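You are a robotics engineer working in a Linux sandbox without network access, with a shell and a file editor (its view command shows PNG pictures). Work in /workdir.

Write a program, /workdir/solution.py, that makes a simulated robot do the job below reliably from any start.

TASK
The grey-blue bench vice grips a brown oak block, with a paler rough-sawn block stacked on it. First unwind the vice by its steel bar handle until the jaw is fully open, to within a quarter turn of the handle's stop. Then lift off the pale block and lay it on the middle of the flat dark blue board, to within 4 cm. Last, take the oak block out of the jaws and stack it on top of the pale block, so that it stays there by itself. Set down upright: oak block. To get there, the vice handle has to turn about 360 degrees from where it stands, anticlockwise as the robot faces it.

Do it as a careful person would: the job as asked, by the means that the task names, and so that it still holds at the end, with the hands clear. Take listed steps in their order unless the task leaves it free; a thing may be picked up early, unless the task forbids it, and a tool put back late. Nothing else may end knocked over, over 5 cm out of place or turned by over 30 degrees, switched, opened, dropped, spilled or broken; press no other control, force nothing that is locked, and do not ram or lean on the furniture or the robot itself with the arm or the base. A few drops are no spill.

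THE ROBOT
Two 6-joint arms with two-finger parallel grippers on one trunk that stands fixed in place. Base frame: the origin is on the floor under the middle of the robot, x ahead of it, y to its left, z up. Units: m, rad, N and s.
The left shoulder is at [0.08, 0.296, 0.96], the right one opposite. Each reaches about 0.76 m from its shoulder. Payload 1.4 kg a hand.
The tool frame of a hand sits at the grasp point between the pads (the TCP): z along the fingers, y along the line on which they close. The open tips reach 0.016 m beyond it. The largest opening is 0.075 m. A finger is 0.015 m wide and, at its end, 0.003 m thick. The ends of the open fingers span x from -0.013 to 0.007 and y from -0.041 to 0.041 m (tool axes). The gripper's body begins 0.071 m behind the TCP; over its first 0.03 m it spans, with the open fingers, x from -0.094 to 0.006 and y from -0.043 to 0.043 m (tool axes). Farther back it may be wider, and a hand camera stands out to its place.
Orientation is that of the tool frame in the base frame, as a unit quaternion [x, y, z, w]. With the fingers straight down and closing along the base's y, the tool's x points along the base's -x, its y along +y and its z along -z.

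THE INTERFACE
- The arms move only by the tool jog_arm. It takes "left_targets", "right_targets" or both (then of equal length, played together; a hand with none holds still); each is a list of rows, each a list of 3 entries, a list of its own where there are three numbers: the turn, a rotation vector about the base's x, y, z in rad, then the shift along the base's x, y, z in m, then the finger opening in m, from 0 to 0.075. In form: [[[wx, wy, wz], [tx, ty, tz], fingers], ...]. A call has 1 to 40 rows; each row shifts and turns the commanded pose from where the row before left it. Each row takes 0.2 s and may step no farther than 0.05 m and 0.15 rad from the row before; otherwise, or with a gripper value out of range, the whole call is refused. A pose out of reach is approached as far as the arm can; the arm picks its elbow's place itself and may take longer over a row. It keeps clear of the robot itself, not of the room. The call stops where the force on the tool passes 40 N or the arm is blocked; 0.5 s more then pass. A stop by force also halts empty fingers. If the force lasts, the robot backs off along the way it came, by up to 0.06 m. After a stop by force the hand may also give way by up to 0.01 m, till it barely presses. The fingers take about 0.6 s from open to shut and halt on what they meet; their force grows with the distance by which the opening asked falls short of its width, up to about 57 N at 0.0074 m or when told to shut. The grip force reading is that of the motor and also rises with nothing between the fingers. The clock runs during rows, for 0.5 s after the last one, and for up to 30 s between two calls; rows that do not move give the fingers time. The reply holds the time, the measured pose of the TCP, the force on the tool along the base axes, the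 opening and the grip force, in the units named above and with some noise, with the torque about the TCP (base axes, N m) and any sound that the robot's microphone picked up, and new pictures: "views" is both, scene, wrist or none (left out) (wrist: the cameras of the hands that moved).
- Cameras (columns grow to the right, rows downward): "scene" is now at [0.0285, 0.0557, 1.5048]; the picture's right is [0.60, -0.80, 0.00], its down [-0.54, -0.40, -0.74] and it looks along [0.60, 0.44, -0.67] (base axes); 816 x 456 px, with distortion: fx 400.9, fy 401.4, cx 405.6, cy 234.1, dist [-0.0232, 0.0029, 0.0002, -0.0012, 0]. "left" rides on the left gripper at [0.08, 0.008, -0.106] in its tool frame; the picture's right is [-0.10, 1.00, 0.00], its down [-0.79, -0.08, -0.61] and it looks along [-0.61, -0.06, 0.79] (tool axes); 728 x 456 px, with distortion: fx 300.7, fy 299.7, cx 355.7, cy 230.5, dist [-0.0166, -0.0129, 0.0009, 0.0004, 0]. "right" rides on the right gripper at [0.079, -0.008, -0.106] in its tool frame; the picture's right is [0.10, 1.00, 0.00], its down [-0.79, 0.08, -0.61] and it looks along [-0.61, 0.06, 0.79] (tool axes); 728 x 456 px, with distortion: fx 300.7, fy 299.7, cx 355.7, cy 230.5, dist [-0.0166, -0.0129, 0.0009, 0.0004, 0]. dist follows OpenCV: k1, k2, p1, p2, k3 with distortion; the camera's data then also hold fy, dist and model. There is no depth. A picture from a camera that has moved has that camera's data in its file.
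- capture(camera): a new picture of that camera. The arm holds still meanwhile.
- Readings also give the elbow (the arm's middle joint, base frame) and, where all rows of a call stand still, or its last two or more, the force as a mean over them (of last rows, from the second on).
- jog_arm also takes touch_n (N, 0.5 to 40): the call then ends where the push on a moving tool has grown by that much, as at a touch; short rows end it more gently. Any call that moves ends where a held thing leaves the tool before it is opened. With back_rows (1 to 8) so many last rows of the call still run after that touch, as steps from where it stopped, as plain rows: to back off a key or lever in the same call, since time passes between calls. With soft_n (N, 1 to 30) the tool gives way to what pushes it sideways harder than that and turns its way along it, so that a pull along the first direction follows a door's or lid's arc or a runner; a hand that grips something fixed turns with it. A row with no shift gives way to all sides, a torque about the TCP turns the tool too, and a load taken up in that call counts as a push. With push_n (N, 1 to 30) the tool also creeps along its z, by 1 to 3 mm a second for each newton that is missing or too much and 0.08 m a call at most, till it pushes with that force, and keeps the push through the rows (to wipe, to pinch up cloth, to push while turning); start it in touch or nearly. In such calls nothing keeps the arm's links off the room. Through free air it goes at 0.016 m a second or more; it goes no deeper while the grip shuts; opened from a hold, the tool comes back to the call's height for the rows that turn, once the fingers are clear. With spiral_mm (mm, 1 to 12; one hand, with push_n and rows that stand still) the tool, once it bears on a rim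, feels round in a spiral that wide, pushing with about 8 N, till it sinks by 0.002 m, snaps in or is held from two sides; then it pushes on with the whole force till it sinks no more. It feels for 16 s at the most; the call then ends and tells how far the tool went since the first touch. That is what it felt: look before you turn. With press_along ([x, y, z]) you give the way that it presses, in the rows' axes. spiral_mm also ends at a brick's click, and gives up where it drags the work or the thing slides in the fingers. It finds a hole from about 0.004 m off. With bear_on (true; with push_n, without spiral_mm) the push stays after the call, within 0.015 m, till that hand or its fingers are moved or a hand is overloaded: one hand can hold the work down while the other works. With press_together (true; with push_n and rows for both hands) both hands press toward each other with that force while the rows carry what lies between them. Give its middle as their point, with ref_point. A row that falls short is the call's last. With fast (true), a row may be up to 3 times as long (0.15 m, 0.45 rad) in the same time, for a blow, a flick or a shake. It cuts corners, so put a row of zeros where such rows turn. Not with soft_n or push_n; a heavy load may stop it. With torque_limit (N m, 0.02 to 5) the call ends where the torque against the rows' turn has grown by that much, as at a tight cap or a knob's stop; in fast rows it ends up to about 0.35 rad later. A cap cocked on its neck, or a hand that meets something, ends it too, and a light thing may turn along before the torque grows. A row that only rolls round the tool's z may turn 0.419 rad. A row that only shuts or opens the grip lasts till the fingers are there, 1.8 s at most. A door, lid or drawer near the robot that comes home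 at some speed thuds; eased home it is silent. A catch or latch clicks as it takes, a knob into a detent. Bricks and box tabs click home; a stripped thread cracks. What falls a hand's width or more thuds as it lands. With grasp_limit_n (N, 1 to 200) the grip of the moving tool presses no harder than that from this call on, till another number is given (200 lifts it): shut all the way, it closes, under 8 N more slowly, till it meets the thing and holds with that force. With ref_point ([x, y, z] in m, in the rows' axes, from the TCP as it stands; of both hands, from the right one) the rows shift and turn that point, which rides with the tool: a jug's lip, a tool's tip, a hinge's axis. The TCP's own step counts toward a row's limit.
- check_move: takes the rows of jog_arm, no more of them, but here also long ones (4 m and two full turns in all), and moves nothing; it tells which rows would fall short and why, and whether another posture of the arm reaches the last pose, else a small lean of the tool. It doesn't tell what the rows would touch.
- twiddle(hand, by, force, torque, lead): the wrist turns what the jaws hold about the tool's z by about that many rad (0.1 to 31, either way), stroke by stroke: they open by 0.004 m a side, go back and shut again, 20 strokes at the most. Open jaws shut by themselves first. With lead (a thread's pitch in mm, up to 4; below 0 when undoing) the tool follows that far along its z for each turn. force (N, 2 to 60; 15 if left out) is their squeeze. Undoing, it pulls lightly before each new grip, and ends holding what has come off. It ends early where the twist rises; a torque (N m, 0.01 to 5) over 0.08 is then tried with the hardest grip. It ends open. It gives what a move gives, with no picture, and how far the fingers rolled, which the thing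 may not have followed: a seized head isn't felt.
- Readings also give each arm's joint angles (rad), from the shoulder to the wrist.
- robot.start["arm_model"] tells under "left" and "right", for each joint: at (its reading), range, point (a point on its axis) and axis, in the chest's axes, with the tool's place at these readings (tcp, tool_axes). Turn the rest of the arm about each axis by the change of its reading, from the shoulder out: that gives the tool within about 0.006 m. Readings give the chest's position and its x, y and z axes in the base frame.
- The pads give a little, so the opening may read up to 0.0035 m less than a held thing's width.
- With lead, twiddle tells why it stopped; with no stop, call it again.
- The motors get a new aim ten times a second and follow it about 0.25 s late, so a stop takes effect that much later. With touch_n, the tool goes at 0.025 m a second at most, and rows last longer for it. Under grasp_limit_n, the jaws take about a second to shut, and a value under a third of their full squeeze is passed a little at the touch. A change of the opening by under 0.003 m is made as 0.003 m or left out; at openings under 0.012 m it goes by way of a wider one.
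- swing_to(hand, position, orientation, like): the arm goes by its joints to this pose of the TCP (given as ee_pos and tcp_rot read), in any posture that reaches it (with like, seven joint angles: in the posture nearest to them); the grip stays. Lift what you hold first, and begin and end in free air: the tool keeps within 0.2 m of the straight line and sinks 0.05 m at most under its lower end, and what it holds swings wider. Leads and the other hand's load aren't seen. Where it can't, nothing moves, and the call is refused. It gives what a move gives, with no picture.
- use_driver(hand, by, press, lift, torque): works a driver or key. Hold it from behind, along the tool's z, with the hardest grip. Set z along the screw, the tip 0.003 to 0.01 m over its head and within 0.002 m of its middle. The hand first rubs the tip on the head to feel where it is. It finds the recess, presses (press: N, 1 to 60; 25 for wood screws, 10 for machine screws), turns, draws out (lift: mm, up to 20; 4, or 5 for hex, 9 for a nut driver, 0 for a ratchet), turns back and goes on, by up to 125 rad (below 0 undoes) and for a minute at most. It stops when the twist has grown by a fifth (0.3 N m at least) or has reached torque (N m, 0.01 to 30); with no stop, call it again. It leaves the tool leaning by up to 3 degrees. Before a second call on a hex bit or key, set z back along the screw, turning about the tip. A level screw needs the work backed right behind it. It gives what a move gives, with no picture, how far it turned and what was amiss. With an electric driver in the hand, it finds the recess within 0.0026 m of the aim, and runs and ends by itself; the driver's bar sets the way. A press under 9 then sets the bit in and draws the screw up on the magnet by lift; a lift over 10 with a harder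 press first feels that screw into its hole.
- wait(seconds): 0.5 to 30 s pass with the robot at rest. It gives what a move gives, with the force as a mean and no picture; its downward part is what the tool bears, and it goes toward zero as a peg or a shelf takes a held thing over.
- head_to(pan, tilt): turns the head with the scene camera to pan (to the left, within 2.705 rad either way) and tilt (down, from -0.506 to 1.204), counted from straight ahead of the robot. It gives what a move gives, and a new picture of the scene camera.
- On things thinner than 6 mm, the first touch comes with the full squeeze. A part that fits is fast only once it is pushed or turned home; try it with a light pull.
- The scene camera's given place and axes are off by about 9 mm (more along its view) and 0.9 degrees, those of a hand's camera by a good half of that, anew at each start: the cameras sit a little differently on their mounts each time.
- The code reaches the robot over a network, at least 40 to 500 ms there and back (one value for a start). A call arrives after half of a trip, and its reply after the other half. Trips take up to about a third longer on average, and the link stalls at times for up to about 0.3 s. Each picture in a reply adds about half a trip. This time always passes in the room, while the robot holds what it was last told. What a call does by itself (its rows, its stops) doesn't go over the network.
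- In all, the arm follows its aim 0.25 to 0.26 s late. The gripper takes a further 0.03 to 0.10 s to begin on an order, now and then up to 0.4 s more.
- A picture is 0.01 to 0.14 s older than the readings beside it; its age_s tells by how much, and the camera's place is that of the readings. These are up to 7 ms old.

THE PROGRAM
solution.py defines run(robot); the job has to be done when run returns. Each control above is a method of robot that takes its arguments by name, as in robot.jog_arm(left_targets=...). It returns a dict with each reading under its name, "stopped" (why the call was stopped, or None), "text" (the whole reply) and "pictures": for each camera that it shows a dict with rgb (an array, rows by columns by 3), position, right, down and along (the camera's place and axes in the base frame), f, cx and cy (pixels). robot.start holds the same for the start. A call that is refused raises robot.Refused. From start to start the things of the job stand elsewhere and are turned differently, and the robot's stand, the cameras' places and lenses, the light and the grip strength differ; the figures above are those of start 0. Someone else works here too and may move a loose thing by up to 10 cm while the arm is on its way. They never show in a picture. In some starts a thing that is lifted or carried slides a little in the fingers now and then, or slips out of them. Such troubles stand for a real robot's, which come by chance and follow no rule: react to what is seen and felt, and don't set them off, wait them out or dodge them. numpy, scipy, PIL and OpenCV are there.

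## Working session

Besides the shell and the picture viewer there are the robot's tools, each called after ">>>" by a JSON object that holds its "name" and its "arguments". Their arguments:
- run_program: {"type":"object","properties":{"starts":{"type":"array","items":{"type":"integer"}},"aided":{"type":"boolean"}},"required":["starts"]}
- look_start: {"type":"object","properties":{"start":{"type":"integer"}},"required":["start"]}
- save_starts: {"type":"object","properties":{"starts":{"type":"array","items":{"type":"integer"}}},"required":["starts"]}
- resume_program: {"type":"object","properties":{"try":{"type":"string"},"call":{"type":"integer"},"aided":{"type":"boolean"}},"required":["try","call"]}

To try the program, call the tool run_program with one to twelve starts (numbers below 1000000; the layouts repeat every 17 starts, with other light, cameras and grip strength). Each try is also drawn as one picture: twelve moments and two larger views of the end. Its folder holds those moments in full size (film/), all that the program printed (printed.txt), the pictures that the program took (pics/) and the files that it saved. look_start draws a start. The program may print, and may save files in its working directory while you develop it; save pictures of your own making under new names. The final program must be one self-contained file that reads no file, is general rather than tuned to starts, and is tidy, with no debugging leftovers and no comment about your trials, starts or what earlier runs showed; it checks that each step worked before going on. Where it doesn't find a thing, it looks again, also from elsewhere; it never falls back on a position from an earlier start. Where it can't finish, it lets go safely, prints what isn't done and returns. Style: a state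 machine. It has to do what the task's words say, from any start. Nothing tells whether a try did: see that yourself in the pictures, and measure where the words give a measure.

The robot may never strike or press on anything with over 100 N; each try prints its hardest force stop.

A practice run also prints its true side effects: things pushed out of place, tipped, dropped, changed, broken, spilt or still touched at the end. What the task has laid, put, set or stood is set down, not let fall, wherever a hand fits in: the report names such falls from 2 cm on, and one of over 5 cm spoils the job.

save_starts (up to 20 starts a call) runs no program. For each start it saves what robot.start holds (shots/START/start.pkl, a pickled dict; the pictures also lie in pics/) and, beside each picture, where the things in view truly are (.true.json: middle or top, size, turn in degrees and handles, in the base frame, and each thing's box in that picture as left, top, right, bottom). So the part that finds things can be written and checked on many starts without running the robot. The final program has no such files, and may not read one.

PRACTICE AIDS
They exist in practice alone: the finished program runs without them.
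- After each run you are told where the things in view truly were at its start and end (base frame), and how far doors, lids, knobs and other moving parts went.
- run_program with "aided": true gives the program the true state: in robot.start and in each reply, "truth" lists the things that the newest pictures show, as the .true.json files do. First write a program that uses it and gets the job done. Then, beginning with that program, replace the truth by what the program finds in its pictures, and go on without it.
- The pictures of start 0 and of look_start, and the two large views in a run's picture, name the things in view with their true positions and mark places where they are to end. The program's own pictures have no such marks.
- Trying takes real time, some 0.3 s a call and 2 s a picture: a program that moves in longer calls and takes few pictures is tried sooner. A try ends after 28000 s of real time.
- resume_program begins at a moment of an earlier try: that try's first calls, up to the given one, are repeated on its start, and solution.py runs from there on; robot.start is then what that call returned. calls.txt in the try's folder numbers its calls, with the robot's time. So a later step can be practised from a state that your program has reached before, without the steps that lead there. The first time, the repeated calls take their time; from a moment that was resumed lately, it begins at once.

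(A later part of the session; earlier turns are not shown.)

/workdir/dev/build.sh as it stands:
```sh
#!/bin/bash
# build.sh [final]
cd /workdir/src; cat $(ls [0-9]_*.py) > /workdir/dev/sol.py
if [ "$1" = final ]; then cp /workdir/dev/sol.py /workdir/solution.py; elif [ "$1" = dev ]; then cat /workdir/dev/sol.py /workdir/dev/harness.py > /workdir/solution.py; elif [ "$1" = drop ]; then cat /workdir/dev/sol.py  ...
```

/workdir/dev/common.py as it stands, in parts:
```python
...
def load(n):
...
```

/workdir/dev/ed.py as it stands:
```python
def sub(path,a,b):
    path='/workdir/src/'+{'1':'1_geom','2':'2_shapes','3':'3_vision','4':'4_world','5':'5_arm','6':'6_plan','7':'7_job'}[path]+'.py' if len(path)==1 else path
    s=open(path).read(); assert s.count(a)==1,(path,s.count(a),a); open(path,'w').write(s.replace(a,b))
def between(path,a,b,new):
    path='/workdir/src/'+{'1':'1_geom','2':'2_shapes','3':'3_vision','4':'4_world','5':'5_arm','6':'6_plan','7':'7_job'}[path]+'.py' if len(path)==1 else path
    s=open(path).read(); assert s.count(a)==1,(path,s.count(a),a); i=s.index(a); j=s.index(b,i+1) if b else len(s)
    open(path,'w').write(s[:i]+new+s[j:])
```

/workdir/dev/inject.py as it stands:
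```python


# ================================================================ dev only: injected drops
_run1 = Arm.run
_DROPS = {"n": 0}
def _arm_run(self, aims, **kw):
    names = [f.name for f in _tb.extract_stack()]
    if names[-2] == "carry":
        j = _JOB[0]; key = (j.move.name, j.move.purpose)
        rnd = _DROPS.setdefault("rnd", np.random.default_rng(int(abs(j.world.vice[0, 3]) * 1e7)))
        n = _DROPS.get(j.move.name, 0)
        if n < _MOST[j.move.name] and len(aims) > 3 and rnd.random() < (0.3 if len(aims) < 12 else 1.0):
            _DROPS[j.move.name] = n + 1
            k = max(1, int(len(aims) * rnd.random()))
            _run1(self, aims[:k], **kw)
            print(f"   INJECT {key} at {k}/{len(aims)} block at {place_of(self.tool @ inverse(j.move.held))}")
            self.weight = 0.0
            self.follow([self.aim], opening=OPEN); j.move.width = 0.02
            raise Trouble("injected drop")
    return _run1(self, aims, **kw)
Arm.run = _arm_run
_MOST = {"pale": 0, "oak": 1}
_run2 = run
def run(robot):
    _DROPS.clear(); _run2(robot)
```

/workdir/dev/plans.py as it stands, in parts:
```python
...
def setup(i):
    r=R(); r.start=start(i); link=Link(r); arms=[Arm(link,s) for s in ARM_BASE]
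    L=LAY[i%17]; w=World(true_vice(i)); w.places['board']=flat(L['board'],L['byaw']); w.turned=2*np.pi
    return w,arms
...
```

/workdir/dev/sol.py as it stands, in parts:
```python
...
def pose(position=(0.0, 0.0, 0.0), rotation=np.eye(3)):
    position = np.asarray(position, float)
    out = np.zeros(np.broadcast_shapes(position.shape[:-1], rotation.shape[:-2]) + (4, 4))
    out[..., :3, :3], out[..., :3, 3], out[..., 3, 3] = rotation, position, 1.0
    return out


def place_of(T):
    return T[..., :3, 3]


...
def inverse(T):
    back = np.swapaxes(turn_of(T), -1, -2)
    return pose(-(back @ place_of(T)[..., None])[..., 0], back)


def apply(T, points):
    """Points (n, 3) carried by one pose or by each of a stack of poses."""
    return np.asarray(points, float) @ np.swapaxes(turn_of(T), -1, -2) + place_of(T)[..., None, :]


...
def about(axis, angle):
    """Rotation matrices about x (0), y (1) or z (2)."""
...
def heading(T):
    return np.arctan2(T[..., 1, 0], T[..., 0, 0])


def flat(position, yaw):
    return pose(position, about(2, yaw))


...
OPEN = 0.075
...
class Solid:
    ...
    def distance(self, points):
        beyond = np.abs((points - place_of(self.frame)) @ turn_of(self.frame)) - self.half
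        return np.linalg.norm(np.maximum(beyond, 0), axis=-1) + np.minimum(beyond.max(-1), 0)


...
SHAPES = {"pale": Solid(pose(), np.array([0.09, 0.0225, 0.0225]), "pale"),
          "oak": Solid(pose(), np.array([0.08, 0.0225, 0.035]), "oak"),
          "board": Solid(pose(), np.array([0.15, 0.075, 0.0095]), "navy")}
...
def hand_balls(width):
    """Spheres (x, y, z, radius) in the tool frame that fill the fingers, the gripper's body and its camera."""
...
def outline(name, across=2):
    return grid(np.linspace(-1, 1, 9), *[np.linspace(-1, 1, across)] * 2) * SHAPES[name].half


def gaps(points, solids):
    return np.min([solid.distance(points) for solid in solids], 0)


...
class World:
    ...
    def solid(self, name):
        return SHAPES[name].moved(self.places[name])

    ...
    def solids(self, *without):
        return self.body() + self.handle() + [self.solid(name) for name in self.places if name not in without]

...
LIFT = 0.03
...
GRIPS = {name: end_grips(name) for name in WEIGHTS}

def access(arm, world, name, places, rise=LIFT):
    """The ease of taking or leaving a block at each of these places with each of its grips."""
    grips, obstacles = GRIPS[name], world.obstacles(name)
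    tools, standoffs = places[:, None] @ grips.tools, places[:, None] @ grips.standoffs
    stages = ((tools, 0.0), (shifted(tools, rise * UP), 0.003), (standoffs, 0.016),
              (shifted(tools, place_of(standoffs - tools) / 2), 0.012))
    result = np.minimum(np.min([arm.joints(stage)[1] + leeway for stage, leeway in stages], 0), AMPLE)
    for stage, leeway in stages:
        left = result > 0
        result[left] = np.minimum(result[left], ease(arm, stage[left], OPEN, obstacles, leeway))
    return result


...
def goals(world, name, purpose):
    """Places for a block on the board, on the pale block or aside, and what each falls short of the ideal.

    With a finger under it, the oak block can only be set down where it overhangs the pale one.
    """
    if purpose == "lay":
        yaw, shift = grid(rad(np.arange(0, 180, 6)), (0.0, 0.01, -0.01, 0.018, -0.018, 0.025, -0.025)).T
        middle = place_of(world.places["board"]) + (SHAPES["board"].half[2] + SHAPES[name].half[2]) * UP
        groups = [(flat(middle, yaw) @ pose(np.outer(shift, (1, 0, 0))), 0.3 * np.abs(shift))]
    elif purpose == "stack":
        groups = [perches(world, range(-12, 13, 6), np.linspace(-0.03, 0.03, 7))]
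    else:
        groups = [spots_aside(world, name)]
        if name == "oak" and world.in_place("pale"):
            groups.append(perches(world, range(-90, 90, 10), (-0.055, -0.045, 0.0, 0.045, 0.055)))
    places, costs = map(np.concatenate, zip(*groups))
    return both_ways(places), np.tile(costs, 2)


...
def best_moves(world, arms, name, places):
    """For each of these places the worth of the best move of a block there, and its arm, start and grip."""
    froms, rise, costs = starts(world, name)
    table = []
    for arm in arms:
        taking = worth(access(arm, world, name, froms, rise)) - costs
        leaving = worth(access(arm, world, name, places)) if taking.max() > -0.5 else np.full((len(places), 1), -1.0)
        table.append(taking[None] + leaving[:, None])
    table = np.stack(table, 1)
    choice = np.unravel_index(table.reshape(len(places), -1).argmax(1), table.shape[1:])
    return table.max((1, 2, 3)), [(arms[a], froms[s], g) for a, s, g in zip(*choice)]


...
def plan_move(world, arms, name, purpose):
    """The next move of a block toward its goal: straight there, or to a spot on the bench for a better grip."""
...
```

```bash
cd /workdir; cp -r src dev/src_015; cat dev/plans.py | head -30; python - <<'E'
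import sys; sys.path.insert(0,'/workdir/dev')
from ed import *
sub('6','''def access(arm, world, name, places, rise=LIFT):
    """The ease of taking or leaving a block at each of these places with each of its grips."""
    grips, obstacles = GRIPS[name], world.obstacles(name)
''','''def access(arm, world, name, places, rise=LIFT, berth=0.012):
    """The ease of taking or leaving a block at each of these places with each of its grips.

    A finger under the oak block gives the pale one a berth, or it would be pinned between the two.
    """
    grips, obstacles = GRIPS[name], world.obstacles(name)
    if name == "oak" and "pale" in world.places:
        obstacles.append(replace(world.solid("pale"), half=SHAPES["pale"].half + (berth, berth, 0.0)))
''')
sub('6','access(arm, world, name, froms, rise))','access(arm, world, name, froms, rise, 0.0))')
E
bash dev/build.sh; python - <<'E'
import sys; sys.path.insert(0,'/workdir/dev')
from common import *
L=load('15_62'); print(L.keys(), L['views'][0].keys()); print([(k,V['camera'],V['state']) for k,V in enumerate(L['views'])][12:20]); print(L['views'][16]['world'].keys())
E
```

```text
import sys; sys.path.insert(0,'/workdir/dev')
from common import *
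class R: pass
def setup(i):
    r=R(); r.start=start(i); link=Link(r); arms=[Arm(link,s) for s in ARM_BASE]
    L=LAY[i%17]; w=World(true_vice(i)); w.places['board']=flat(L['board'],L['byaw']); w.turned=2*np.pi
    return w,arms
def desc(w,m):
    g=m.held; goal=inverse(w.vice)@m.goal; T=m.goal@g; S=m.start@g
    e0=ease(m.arm,np.array([S,m.start@m.standoff,shifted(S,LIFT*UP)]),OPEN,w.obstacles(m.name)); e1=ease(m.arm,np.array([T,m.goal@m.standoff,shifted(T,LIFT*UP)]),OPEN,w.obstacles(m.name))
    off=np.linalg.norm(place_of(m.goal-w.places['board' if m.purpose=='lay' else 'pale'])[:2]) if m.purpose!='aside' else 0
    return f"{m.name:4s} {m.arm.side:5s} {m.purpose:5s} d={abs(g[0,3]):.3f} h={g[2,3]:.3f} pitch={np.degrees(np.arcsin(-g[2,2])):.0f} goal uv={place_of(goal)[:2]} yaw={np.degrees(np.arctan2(T[1,2],T[0,2])):.0f} off={off:.3f} ease {(e0*1000).round()} {(e1*1000).round()}"
if __name__=='__main__':
  for i in map(int,sys.argv[1:]):
    w,arms=setup(i); print('layout',i)
    for name,purpose in(('pale','lay'),('oak','stack')):
        for k in range(3):
            t=time.time(); m=plan_move(w,arms,name,purpose)
            if m is None: print('   NONE',name); break
            s=desc(w,m); t1=time.time()
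            wo,P=carrying_way(w,m,shifted(m.start,LIFT*UP)); s+=f' way {wo*1000:.1f} z {np.array(P)[:,2,3]}'
            print('  ',s,f'{t1-t:.1f}s {time.time()-t1:.1f}s',flush=True); w.places[name]=m.goal
            if m.purpose!='aside': break
dict_keys(['views', 'fits', 'calls', 'states', 'dir']) dict_keys(['camera', 'fingers', 'pic', 'jpg', 'readings', 'truth', 'call', 'state', 'world', 'bias', 'move'])
[(12, 'scene', 'PLACE'), (13, 'scene', 'ASSESS'), (14, 'left', 'PICK'), (15, 'scene', 'ASSESS'), (16, 'left', 'PICK'), (17, 'left', 'PICK'), (18, 'scene', 'CARRY'), (19, 'scene', 'PLACE')]
dict_keys(['vice', 'turned', 'first_slant', 'unwound', 'places', 'fallen'])
```

```bash
cd /workdir; cat > dev/mc_side.py <<'E'
import sys; sys.path.insert(0,'/workdir/dev')
from plans import *
import sol
berth=float(sys.argv[1]); sol.access.__defaults__=(LIFT,berth)
for i in map(int,sys.argv[2:]):
    rnd=np.random.default_rng(i); w,arms=setup(i)
    for k in range(3):
        m=plan_move(w,arms,'pale','lay'); w.places['pale']=m.goal
        if m.purpose!='aside': break
    for n in range(2):
        while True:
            p=w.vice@flat((rnd.uniform(0,.22),rnd.uniform(.1,.3),.0225),rnd.uniform(0,6.28))@pose(rotation=about(0,np.pi/2))
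            if gaps(apply(p,outline('oak',5)),w.solids('oak')).min()>.015: break
        w.places['oak']=p; out=[]
        for k in range(4):
            m=plan_move(w,arms,'oak','stack')
            if m is None: out.append('NONE'); break
            g=m.held; rel=inverse(w.places['pale'])@m.goal
            gap=(w.solid('pale').distance(apply(m.goal@g,hand_balls(OPEN)[:,:3]))-hand_balls(OPEN)[:,3]).min()
            out.append(f"{m.arm.side[0]}-{m.purpose} w{m.width*1000:.0f} d{-g[0,3]*1000:.0f} z{m.goal[2,3]:.2f} yaw{np.degrees(heading(rel)):.0f} x{rel[0,3]*1000:.0f} gap{gap*1000:.0f}"); w.places['oak']=m.goal
            if m.purpose!='aside': break
        print(i,place_of(inverse(w.vice)@p)[:2],' | '.join(out),flush=True)
E
(timeout 560 python dev/mc_side.py 0.0 0 1 2 3 4 5 7 8 > /tmp/a.txt &  timeout 560 python dev/mc_side.py 0.012 0 1 2 3 4 5 7 8 > /tmp/b.txt; wait); cat /tmp/a.txt; echo; cat /tmp/b.txt
```

```text
0 [0.027 0.234] l-aside w70 d60 z1.00 yaw-30 x-55 gap7 | l-stack w45 d-0 z1.00 yaw0 x0 gap48
0 [0.009 0.246] l-aside w70 d60 z1.00 yaw-10 x-55 gap9 | l-stack w45 d-0 z1.00 yaw0 x0 gap29
1 [0.006 0.251] l-aside w70 d60 z1.00 yaw-0 x-55 gap9 | l-stack w45 d-0 z1.00 yaw-0 x0 gap41
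1 [0.061 0.132] l-aside w70 d60 z1.00 yaw40 x-45 gap5 | l-stack w45 d-0 z1.00 yaw-0 x0 gap41
2 [0.02 0.22] l-aside w70 d60 z1.00 yaw70 x-45 gap12 | l-stack w45 d-0 z1.00 yaw0 x0 gap43
2 [0.044 0.277] NONE
3 [0.025 0.178] l-aside w70 d60 z1.00 yaw0 x-55 gap8 | l-stack w45 d-0 z1.00 yaw0 x0 gap41
3 [0.122 0.14 ] NONE
4 [0.005 0.168] l-aside w70 d60 z1.00 yaw0 x-55 gap9 | l-stack w45 d-0 z1.00 yaw0 x0 gap35
4 [0.001 0.294] NONE
5 [0.096 0.295] l-aside w70 d60 z1.00 yaw40 x-45 gap5 | l-stack w45 d-0 z1.00 yaw-0 x0 gap35
5 [0.06  0.276] l-aside w70 d60 z1.00 yaw40 x-45 gap5 | l-stack w45 d-0 z1.00 yaw-0 x0 gap35
7 [0.001 0.264] l-aside w70 d60 z1.00 yaw40 x-45 gap5 | l-stack w45 d-0 z1.00 yaw-0 x0 gap41
7 [0.035 0.223] l-aside w70 d60 z1.00 yaw20 x-55 gap6 | l-stack w45 d-0 z1.00 yaw-0 x0 gap41
8 [0.072 0.297] l-aside w70 d60 z1.00 yaw0 x-55 gap8 | l-stack w45 d-0 z1.00 yaw0 x0 gap35
8 [0.033 0.174] l-aside w70 d60 z1.00 yaw0 x-55 gap9 | l-stack w45 d-0 z1.00 yaw0 x0 gap35

0 [0.027 0.234] NONE
0 [0.009 0.246] NONE
1 [0.006 0.251] NONE
1 [0.061 0.132] l-aside w70 d60 z1.00 yaw60 x-55 gap13 | l-stack w45 d-0 z1.00 yaw-0 x0 gap43
2 [0.02 0.22] NONE
2 [0.044 0.277] NONE
3 [0.025 0.178] NONE
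3 [0.122 0.14 ] NONE
4 [0.005 0.168] NONE
4 [0.001 0.294] NONE
5 [0.096 0.295] NONE
5 [0.06  0.276] l-aside w70 d60 z1.00 yaw60 x-55 gap13 | l-stack w45 d30 z1.00 yaw-0 x0 gap46
7 [0.001 0.264] NONE
7 [0.035 0.223] NONE
8 [0.072 0.297] NONE
8 [0.033 0.174] NONE
```

```bash
cd /workdir; python - <<'E'
import sys; sys.path.insert(0,'/workdir/dev')
from ed import *
sub('6','(-0.055, -0.045, 0.0, 0.045, 0.055)','(-0.065, -0.055, 0.0, 0.055, 0.065)')
sub('6','berth=0.012','berth=0.008')
E
bash dev/build.sh; (timeout 560 python dev/mc_side.py 0.008 0 1 2 3 4 5 7 8 > /tmp/a.txt &  timeout 560 python dev/mc_side.py 0.008 9 10 11 12 13 14 15 16 > /tmp/b.txt; wait); cat /tmp/a.txt; echo; cat /tmp/b.txt
```

```text
0 [0.027 0.234] l-aside w70 d60 z1.00 yaw-20 x-65 gap17 | l-stack w45 d-0 z1.00 yaw0 x0 gap40
0 [0.009 0.246] l-aside w70 d60 z1.00 yaw-10 x-65 gap19 | l-stack w45 d-0 z1.00 yaw0 x0 gap29
1 [0.006 0.251] l-aside w70 d60 z1.00 yaw-0 x-65 gap19 | l-stack w45 d-0 z1.00 yaw-0 x0 gap41
1 [0.061 0.132] l-aside w70 d60 z1.00 yaw50 x-65 gap13 | l-stack w45 d-0 z1.00 yaw-0 x0 gap41
2 [0.02 0.22] l-aside w70 d60 z1.00 yaw70 x-55 gap12 | l-stack w45 d-0 z1.00 yaw0 x0 gap41
2 [0.044 0.277] NONE
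3 [0.025 0.178] l-aside w70 d60 z1.00 yaw0 x-65 gap18 | l-stack w45 d-0 z1.00 yaw0 x0 gap41
3 [0.122 0.14 ] NONE
4 [0.005 0.168] l-aside w70 d60 z1.00 yaw0 x-65 gap19 | l-stack w45 d-0 z1.00 yaw0 x0 gap35
4 [0.001 0.294] NONE
5 [0.096 0.295] l-aside w70 d60 z1.00 yaw50 x-65 gap13 | l-stack w45 d-0 z1.00 yaw-0 x0 gap35
5 [0.06  0.276] l-aside w70 d60 z1.00 yaw30 x-65 gap13 | l-stack w45 d-0 z1.00 yaw-0 x0 gap35
7 [0.001 0.264] l-aside w70 d60 z1.00 yaw50 x-65 gap13 | l-stack w45 d-0 z1.00 yaw-0 x0 gap41
7 [0.035 0.223] l-aside w70 d60 z1.00 yaw20 x-65 gap16 | l-stack w45 d-0 z1.00 yaw-0 x0 gap41
8 [0.072 0.297] l-aside w70 d60 z1.00 yaw10 x-65 gap18 | l-stack w45 d-0 z1.00 yaw0 x0 gap41
8 [0.033 0.174] l-aside w70 d60 z1.00 yaw0 x-65 gap19 | l-stack w45 d-0 z1.00 yaw0 x0 gap43

9 [0.096 0.197] l-aside w70 d60 z1.00 yaw50 x-65 gap13 | l-stack w45 d-0 z1.00 yaw-0 x0 gap35
9 [0.001 0.266] l-aside w70 d60 z1.00 yaw30 x-65 gap12 | l-stack w45 d-0 z1.00 yaw-0 x0 gap35
10 [0.033 0.203] NONE
10 [0.031 0.281] l-aside w70 d60 z1.00 yaw-10 x-65 gap19 | l-stack w45 d-0 z1.00 yaw-0 x0 gap35
11 [0.001 0.15 ] l-aside w70 d60 z1.00 yaw30 x-65 gap13 | l-stack w45 d-0 z1.00 yaw0 x0 gap29
11 [0.012 0.149] l-aside w70 d60 z1.00 yaw0 x-65 gap19 | l-stack w45 d-0 z1.00 yaw0 x0 gap29
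12 [0.055 0.289] l-aside w70 d60 z1.00 yaw40 x-65 gap15 | l-stack w45 d-0 z1.00 yaw-0 x0 gap40
12 [0.039 0.17 ] l-aside w70 d60 z1.00 yaw-20 x-65 gap16 | l-stack w45 d-0 z1.00 yaw-0 x0 gap40
13 [0.018 0.188] l-aside w70 d60 z1.00 yaw50 x-65 gap13 | l-stack w45 d-0 z1.00 yaw-0 x0 gap29
13 [0.049 0.21 ] NONE
14 [0.037 0.264] NONE
14 [0.016 0.257] l-aside w70 d60 z1.00 yaw20 x-65 gap16 | l-stack w45 d-0 z1.00 yaw-0 x0 gap43
15 [0.01  0.214] NONE
15 [0.093 0.295] NONE
16 [0.125 0.186] NONE
16 [0.077 0.224] l-aside w70 d60 z1.00 yaw10 x-65 gap18 | l-stack w45 d-0 z1.00 yaw-0 x0 gap35
```

```bash
cd /workdir; sed -i 's/^_MOST = .*/_MOST = {"pale": 1, "oak": 0}/' dev/inject.py; bash dev/build.sh drop; python -c "import ast;ast.parse(open('solution.py').read())"
```

```text
(no output)
```

>>> {"name": "run_program", "arguments": {"starts": [70,71,72,73,75,76], "aided": true}}

```text
start 70: the program ran to its end; ended at 384 s after 120 calls; force stops 0; side effects: none; picture: runs/016_start70/film.png
truly, at the start (base frame, m): vice handle middle [0.49, 0.037, 0.955], turned to 360.2 degrees (shut 0.0, open 2000.0); rough sawn block middle [0.594, 0.142, 1.052], turned 135.0 degrees; door blank offcut middle [0.626, 0.433, 0.909], turned 96.0 degrees; oak block middle [0.595, 0.142, 0.995], turned 135.0 degrees; vice jaw middle [0.546, 0.094, 0.975], slid to 0.009 (shut 0.0, open 0.05); hinge cup mark middle [0.587, 0.429, 0.918], slid to 0.0 (shut 0.0, open 0.012)
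truly, at the end (base frame, m): vice handle middle [0.484, 0.031, 0.955], turned to 1.5 degrees (shut 0.0, open 2000.0); rough sawn block middle [0.635, 0.437, 0.941], turned 91.0 degrees; door blank offcut middle [0.626, 0.433, 0.909], turned 96.0 degrees; oak block middle [0.637, 0.442, 0.999], turned -178.0 degrees; sanding disc middle [0.296, 0.791, 1.07], turned to 0.0 degrees (shut 0.0, open 360.0); extractor blast gate middle [0.489, 0.796, 1.2], slid to 0.0 (shut 0.0, open 0.085); disc sander start button middle [0.4, 0.643, 0.955], slid to -0.0 (shut 0.0, open 0.003); disc sander stop button middle [0.426, 0.618, 0.955], slid to -0.0 (shut 0.0, open 0.003)
truly, parts that move: vice handle turns from 0 (shut) to 2000 (open) degrees: 360.2 at the start, -0 to 360.2 on the way, 1.5 at the end; vice jaw slides from 0 (shut) to 50 (open) mm: 9 at the start, -0 to 9 on the way, 0 at the end; hinge cup mark slides from 0 (shut) to 12 (open) mm: 0 at the start, 0 to 0 on the way, 0 at the end; sanding disc turns from 0 (shut) to 360 (open) degrees: 0 at the start, 0 to 0 on the way, 0 at the end; extractor blast gate slides from 0 (shut) to 85 (open) mm: 0 at the start, 0 to 0 on the way, 0 at the end; disc sander start button slides from 0 (shut) to 3 (open) mm: -0 at the start, -0 to -0 on the way, -0 at the end; disc sander stop button slides from 0 (shut) to 3 (open) mm: -0 at the start, -0 to -0 on the way, -0 at the end; cover caps drawer slides from 0 (shut) to 130 (open) mm: -0 at the start, -0 to -0 on the way, -0 at the end
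                                                                                                                                                                                                                                                                                                                                                                                                                                                                                                                                                                                                                                                                                                                                                                                                                                                                                                                                                                                                                                                                                                                                                                                                                                                                                                                                                                                                                                                                                                                                                                                                                                                                                                                                                                                                                                                                                                                                                                                                                                                                                                                                                                                                                                                                                                                                                                                                                                                               STATES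 SUR UNW UNW UNW ASS PIC CAR REC ASS PIC CAR PLA ASS PIC CAR PLA ASS PIC CAR PLA ASS | troubles: ['injected drop'] 1 | done: 2

start 71: the program ran to its end; ended at 314 s after 117 calls; force stops 0; side effects: none; picture: runs/016_start71/film.png
truly, at the start (base frame, m): vice handle middle [0.631, -0.033, 0.955], turned to 360.2 degrees (shut 0.0, open 2000.0); rough sawn block middle [0.736, 0.071, 1.052], turned 135.0 degrees; door blank offcut middle [0.669, 0.406, 0.909], turned -163.0 degrees; oak block middle [0.736, 0.072, 0.995], turned 135.0 degrees; disc sander stop button middle [0.567, 0.547, 0.955], slid to -0.0 (shut 0.0, open 0.003); disc sander start button middle [0.542, 0.573, 0.955], slid to -0.0 (shut 0.0, open 0.003); hinge cup mark middle [0.68, 0.368, 0.918], slid to 0.0 (shut 0.0, open 0.012); vice jaw middle [0.688, 0.023, 0.975], slid to 0.009 (shut 0.0, open 0.05)
truly, at the end (base frame, m): vice handle middle [0.625, -0.04, 0.955], turned to 1.7 degrees (shut 0.0, open 2000.0); rough sawn block middle [0.674, 0.41, 0.941], turned 115.0 degrees; door blank offcut middle [0.669, 0.406, 0.909], turned -163.0 degrees; oak block middle [0.684, 0.409, 0.999], turned -159.0 degrees; sanding disc middle [0.438, 0.721, 1.07], turned to 0.0 degrees (shut 0.0, open 360.0)
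truly, parts that move: vice handle turns from 0 (shut) to 2000 (open) degrees: 360.2 at the start, -0 to 360.2 on the way, 1.7 at the end; disc sander stop button slides from 0 (shut) to 3 (open) mm: -0 at the start, -0 to -0 on the way, -0 at the end; disc sander start button slides from 0 (shut) to 3 (open) mm: -0 at the start, -0 to -0 on the way, -0 at the end; hinge cup mark slides from 0 (shut) to 12 (open) mm: 0 at the start, 0 to 0 on the way, 0 at the end; vice jaw slides from 0 (shut) to 50 (open) mm: 9 at the start, 0 to 9 on the way, 0 at the end; sanding disc turns from 0 (shut) to 360 (open) degrees: 0 at the start, 0 to 0 on the way, 0 at the end; extractor blast gate slides from 0 (shut) to 85 (open) mm: 0 at the start, 0 to 0 on the way, 0 at the end
                                                                                                                                                                                                                                                                                                                                                                                                                                                                                                                                                                                                                                                                                                                                                                                                                                                                                                                                                                                                                                                                                                                                                                                                                                                                                                                                                                                                                                                                                                                                                                                                                                                                                     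                                                                                                                                                                                                                                                                                                                                                                                                                                                                                                                                                                                                                                                                                                                                                                          STATES SUR UNW UNW UNW ASS PIC CAR REC ASS PIC CAR PLA ASS PIC CAR PLA ASS PIC CAR PLA ASS | troubles: ['injected drop'] 1 | done: 2

start 72: the program ran to its end; ended at 378 s after 153 calls; force stops 0; side effects: none; picture: runs/016_start72/film.png
truly, at the start (base frame, m): vice handle middle [0.631, -0.104, 0.955], turned to 360.2 degrees (shut 0.0, open 2000.0); rough sawn block middle [0.736, 0.0, 1.052], turned 135.0 degrees; door blank offcut middle [0.729, 0.268, 0.909], turned 6.0 degrees; oak block middle [0.736, 0.001, 0.995], turned 135.0 degrees; disc sander start button middle [0.542, 0.502, 0.955], slid to -0.0 (shut 0.0, open 0.003); disc sander stop button middle [0.567, 0.477, 0.955], slid to -0.0 (shut 0.0, open 0.003); vice jaw middle [0.688, -0.048, 0.975], slid to 0.009 (shut 0.0, open 0.05); hinge cup mark middle [0.725, 0.308, 0.918], slid to 0.0 (shut 0.0, open 0.012)
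truly, at the end (base frame, m): vice handle middle [0.625, -0.11, 0.955], turned to 1.0 degrees (shut 0.0, open 2000.0); rough sawn block middle [0.731, 0.265, 0.941], turned 89.0 degrees; door blank offcut middle [0.729, 0.268, 0.909], turned 6.0 degrees; oak block middle [0.719, 0.262, 0.999], turned 178.0 degrees; sanding disc middle [0.438, 0.65, 1.07], turned to 0.0 degrees (shut 0.0, open 360.0); extractor blast gate middle [0.63, 0.655, 1.2], slid to 0.0 (shut 0.0, open 0.085); disc sander start button middle [0.542, 0.502, 0.955], slid to -0.0 (shut 0.0, open 0.003)
truly, parts that move: vice handle turns from 0 (shut) to 2000 (open) degrees: 360.2 at the start, -0 to 360.2 on the way, 1 at the end; disc sander start button slides from 0 (shut) to 3 (open) mm: -0 at the start, -0 to -0 on the way, -0 at the end; disc sander stop button slides from 0 (shut) to 3 (open) mm: -0 at the start, -0 to -0 on the way, -0 at the end; vice jaw slides from 0 (shut) to 50 (open) mm: 9 at the start, 0 to 9 on the way, 0 at the end; hinge cup mark slides from 0 (shut) to 12 (open) mm: 0 at the start, 0 to 0 on the way, 0 at the end; sanding disc turns from 0 (shut) to 360 (open) degrees: 0 at the start, 0 to 0 on the way, 0 at the end; extractor blast gate slides from 0 (shut) to 85 (open) mm: 0 at the start, 0 to 0 on the way, 0 at the end
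                                                                                                                                                                                                                                                                                                                                                                                                                                                                                                                                                                                                                                                                                                                                                                                                                                                                                                                                                                                                                                                                                                                                                                                                                                                                                                                                                                                                                                                                                                                                                                                                                                                                                                                                                                                                                                                                                                                                                                                                                                                                                                                                                                                                                                                                                                                                                                                                             STATES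 SUR UNW UNW UNW ASS PIC CAR REC ASS PIC REC ASS PIC CAR PLA ASS PIC CAR PLA ASS PIC CAR PLA ASS | troubles: ['injected drop', 'the pale block is not where it was'] 2 | done: 2

start 73: the program ran to its end; ended at 332 s after 113 calls; force stops 0; side effects: none; picture: runs/016_start73/film.png
truly, at the start (base frame, m): vice handle middle [0.49, 0.037, 0.955], turned to 360.2 degrees (shut 0.0, open 2000.0); rough sawn block middle [0.594, 0.142, 1.052], turned 135.0 degrees; door blank offcut middle [0.701, 0.49, 0.909], turned 149.0 degrees; oak block middle [0.595, 0.142, 0.995], turned 135.0 degrees; vice jaw middle [0.546, 0.094, 0.975], slid to 0.009 (shut 0.0, open 0.05); disc sander stop button middle [0.426, 0.618, 0.955], slid to -0.0 (shut 0.0, open 0.003); hinge cup mark middle [0.68, 0.456, 0.918], slid to 0.0 (shut 0.0, open 0.012)
truly, at the end (base frame, m): vice handle middle [0.484, 0.031, 0.955], turned to 2.8 degrees (shut 0.0, open 2000.0); rough sawn block middle [0.704, 0.496, 0.941], turned 101.0 degrees; door blank offcut middle [0.701, 0.49, 0.909], turned 149.0 degrees; oak block middle [0.705, 0.5, 0.999], turned -168.0 degrees; sanding disc middle [0.296, 0.791, 1.07], turned to 0.0 degrees (shut 0.0, open 360.0); extractor blast gate middle [0.489, 0.796, 1.2], slid to 0.0 (shut 0.0, open 0.085); disc sander start button middle [0.4, 0.643, 0.955], slid to -0.0 (shut 0.0, open 0.003); disc sander stop button middle [0.426, 0.618, 0.955], slid to -0.0 (shut 0.0, open 0.003)
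truly, parts that move: vice handle turns from 0 (shut) to 2000 (open) degrees: 360.2 at the start, -0 to 360.2 on the way, 2.8 at the end; vice jaw slides from 0 (shut) to 50 (open) mm: 9 at the start, -0 to 9 on the way, 0.1 at the end; disc sander stop button slides from 0 (shut) to 3 (open) mm: -0 at the start, -0 to -0 on the way, -0 at the end; hinge cup mark slides from 0 (shut) to 12 (open) mm: 0 at the start, 0 to 0 on the way, 0 at the end; sanding disc turns from 0 (shut) to 360 (open) degrees: 0 at the start, 0 to 0 on the way, 0 at the end; extractor blast gate slides from 0 (shut) to 85 (open) mm: 0 at the start, 0 to 0 on the way, 0 at the end; disc sander start button slides from 0 (shut) to 3 (open) mm: -0 at the start, -0 to -0 on the way, -0 at the end; cover caps drawer slides from 0 (shut) to 130 (open) mm: -0 at the start, -0 to -0 on the way, -0 at the end
                                                                                                                                                                                                                                                                                                                                                                                                                                                                                                                                                                                                                                                                                                                                                                                                                                                                                                                                                                                                                                                                                                                                                                                                                                                                                                                                                                                                                                                                                                                                                                    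                                                                                                                                                                                                                                                                                                                                                                                                                                                                                                                                                                                                                                                                                                                                                                                                                                                                                           STATES SUR UNW UNW UNW ASS PIC CAR REC ASS PIC CAR PLA ASS PIC CAR PLA ASS PIC CAR PLA ASS | troubles: ['injected drop'] 1 | done: 2

start 75: the program ran to its end; ended at 250 s after 104 calls; force stops 0; side effects: rough block tipped; picture: runs/016_start75/film.png
truly, at the start (base frame, m): vice handle middle [0.419, 0.179, 0.955], turned to 360.2 degrees (shut 0.0, open 2000.0); rough sawn block middle [0.523, 0.283, 1.052], turned 135.0 degrees; door blank offcut middle [0.595, 0.653, 0.909], turned 32.0 degrees; oak block middle [0.524, 0.284, 0.995], turned 135.0 degrees; disc sander stop button middle [0.355, 0.759, 0.955], slid to -0.0 (shut 0.0, open 0.003); vice jaw middle [0.476, 0.235, 0.975], slid to 0.009 (shut 0.0, open 0.05); disc sander start button middle [0.33, 0.785, 0.955], slid to -0.0 (shut 0.0, open 0.003); hinge cup mark middle [0.574, 0.687, 0.918], slid to 0.0 (shut 0.0,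 open 0.012)
truly, at the end (base frame, m): vice handle middle [0.413, 0.173, 0.955], turned to 1.9 degrees (shut 0.0, open 2000.0); rough sawn block middle [0.6, 0.658, 0.941], turned -65.0 degrees; door blank offcut middle [0.595, 0.654, 0.909], turned 32.0 degrees; oak block middle [0.598, 0.657, 0.999], turned -156.0 degrees; disc sander stop button middle [0.355, 0.759, 0.955], slid to -0.0 (shut 0.0, open 0.003); disc sander start button middle [0.33, 0.785, 0.955], slid to -0.0 (shut 0.0, open 0.003); sanding disc middle [0.226, 0.933, 1.07], turned to 0.0 degrees (shut 0.0, open 360.0); extractor blast gate middle [0.418, 0.938, 1.2], slid to 0.0 (shut 0.0, open 0.085)
truly, parts that move: vice handle turns from 0 (shut) to 2000 (open) degrees: 360.2 at the start, -0 to 360.2 on the way, 1.9 at the end; disc sander stop button slides from 0 (shut) to 3 (open) mm: -0 at the start, -0 to -0 on the way, -0 at the end; vice jaw slides from 0 (shut) to 50 (open) mm: 9 at the start, 0 to 9 on the way, 0 at the end; disc sander start button slides from 0 (shut) to 3 (open) mm: -0 at the start, -0 to -0 on the way, -0 at the end; hinge cup mark slides from 0 (shut) to 12 (open) mm: 0 at the start, 0 to 0 on the way, 0 at the end; sanding disc turns from 0 (shut) to 360 (open) degrees: 0 at the start, 0 to 0 on the way, 0 at the end; extractor blast gate slides from 0 (shut) to 85 (open) mm: 0 at the start, 0 to 0 on the way, 0 at the end; chip extractor start button slides from 0 (shut) to 3 (open) mm: -0 at the start, -0 to -0 on the way, -0 at the end
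                                                                                                                                                                                                                                                                                                                                                                                                                                                                                                                                                                                                                                                                                                                                                                                                                                                                                                                                                                                                                                                                                                                                                                                                                                                                                                                                                                                                                                                                                                                                                                                                                                                                                                                                                                                                                                                                                                                                                                                                                                                                                                                                                                                                                                                                                                                                                                                                                                                                               STATES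 SUR UNW UNW UNW ASS PIC CAR REC ASS PIC CAR PLA ASS PIC CAR PLA ASS | troubles: ['injected drop'] 1 | done: 2

start 76: the program ran to its end; ended at 310 s after 108 calls; force stops 0; side effects: none; picture: runs/016_start76/film.png
truly, at the start (base frame, m): vice handle middle [0.561, 0.037, 0.955], turned to 360.2 degrees (shut 0.0, open 2000.0); rough sawn block middle [0.665, 0.142, 1.052], turned 135.0 degrees; door blank offcut middle [0.658, 0.511, 0.909], turned 123.0 degrees; oak block middle [0.666, 0.142, 0.995], turned 135.0 degrees; hinge cup mark middle [0.624, 0.489, 0.918], slid to 0.0 (shut 0.0, open 0.012); disc sander stop button middle [0.496, 0.618, 0.955], slid to -0.0 (shut 0.0, open 0.003); vice jaw middle [0.617, 0.094, 0.975], slid to 0.009 (shut 0.0, open 0.05); disc sander start button middle [0.471, 0.643, 0.955], slid to -0.0 (shut 0.0, open 0.003)
truly, at the end (base frame, m): vice handle middle [0.554, 0.031, 0.955], turned to 5.0 degrees (shut 0.0, open 2000.0); rough sawn block middle [0.658, 0.509, 0.941], turned 107.0 degrees; door blank offcut middle [0.658, 0.511, 0.909], turned 123.0 degrees; oak block middle [0.664, 0.514, 0.999], turned -162.0 degrees; sanding disc middle [0.367, 0.791, 1.07], turned to 0.0 degrees (shut 0.0, open 360.0); disc sander start button middle [0.471, 0.643, 0.955], slid to -0.0 (shut 0.0, open 0.003); extractor blast gate middle [0.559, 0.796, 1.2], slid to 0.0 (shut 0.0, open 0.085); disc sander stop button middle [0.496, 0.618, 0.955], slid to -0.0 (shut 0.0, open 0.003)
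truly, parts that move: vice handle turns from 0 (shut) to 2000 (open) degrees: 360.2 at the start, -0 to 360.2 on the way, 5 at the end; hinge cup mark slides from 0 (shut) to 12 (open) mm: 0 at the start, 0 to 0 on the way, 0 at the end; disc sander stop button slides from 0 (shut) to 3 (open) mm: -0 at the start, -0 to -0 on the way, -0 at the end; vice jaw slides from 0 (shut) to 50 (open) mm: 9 at the start, -0 to 9 on the way, 0.1 at the end; disc sander start button slides from 0 (shut) to 3 (open) mm: -0 at the start, -0 to -0 on the way, -0 at the end; sanding disc turns from 0 (shut) to 360 (open) degrees: 0 at the start, 0 to 0 on the way, 0 at the end; extractor blast gate slides from 0 (shut) to 85 (open) mm: 0 at the start, 0 to 0 on the way, 0 at the end
                                                                                                                                                                                                                                                                                                                                                                                                                                                                                                                                                                                                                                                                                                                                                                                                                                                                                                                                                                                                                                                                                                                                                                                                                                                                                                                                                                                                                                                                                                                                                                                                                                                                                    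                                                                                                                                                                                                                                                                                                                                                                                                                                                                                                                                                                                                                                                                                                                                                                                           STATES SUR UNW UNW UNW ASS PIC CAR REC ASS PIC CAR PLA ASS PIC CAR PLA ASS | troubles: ['injected drop'] 1 | done: 2
```

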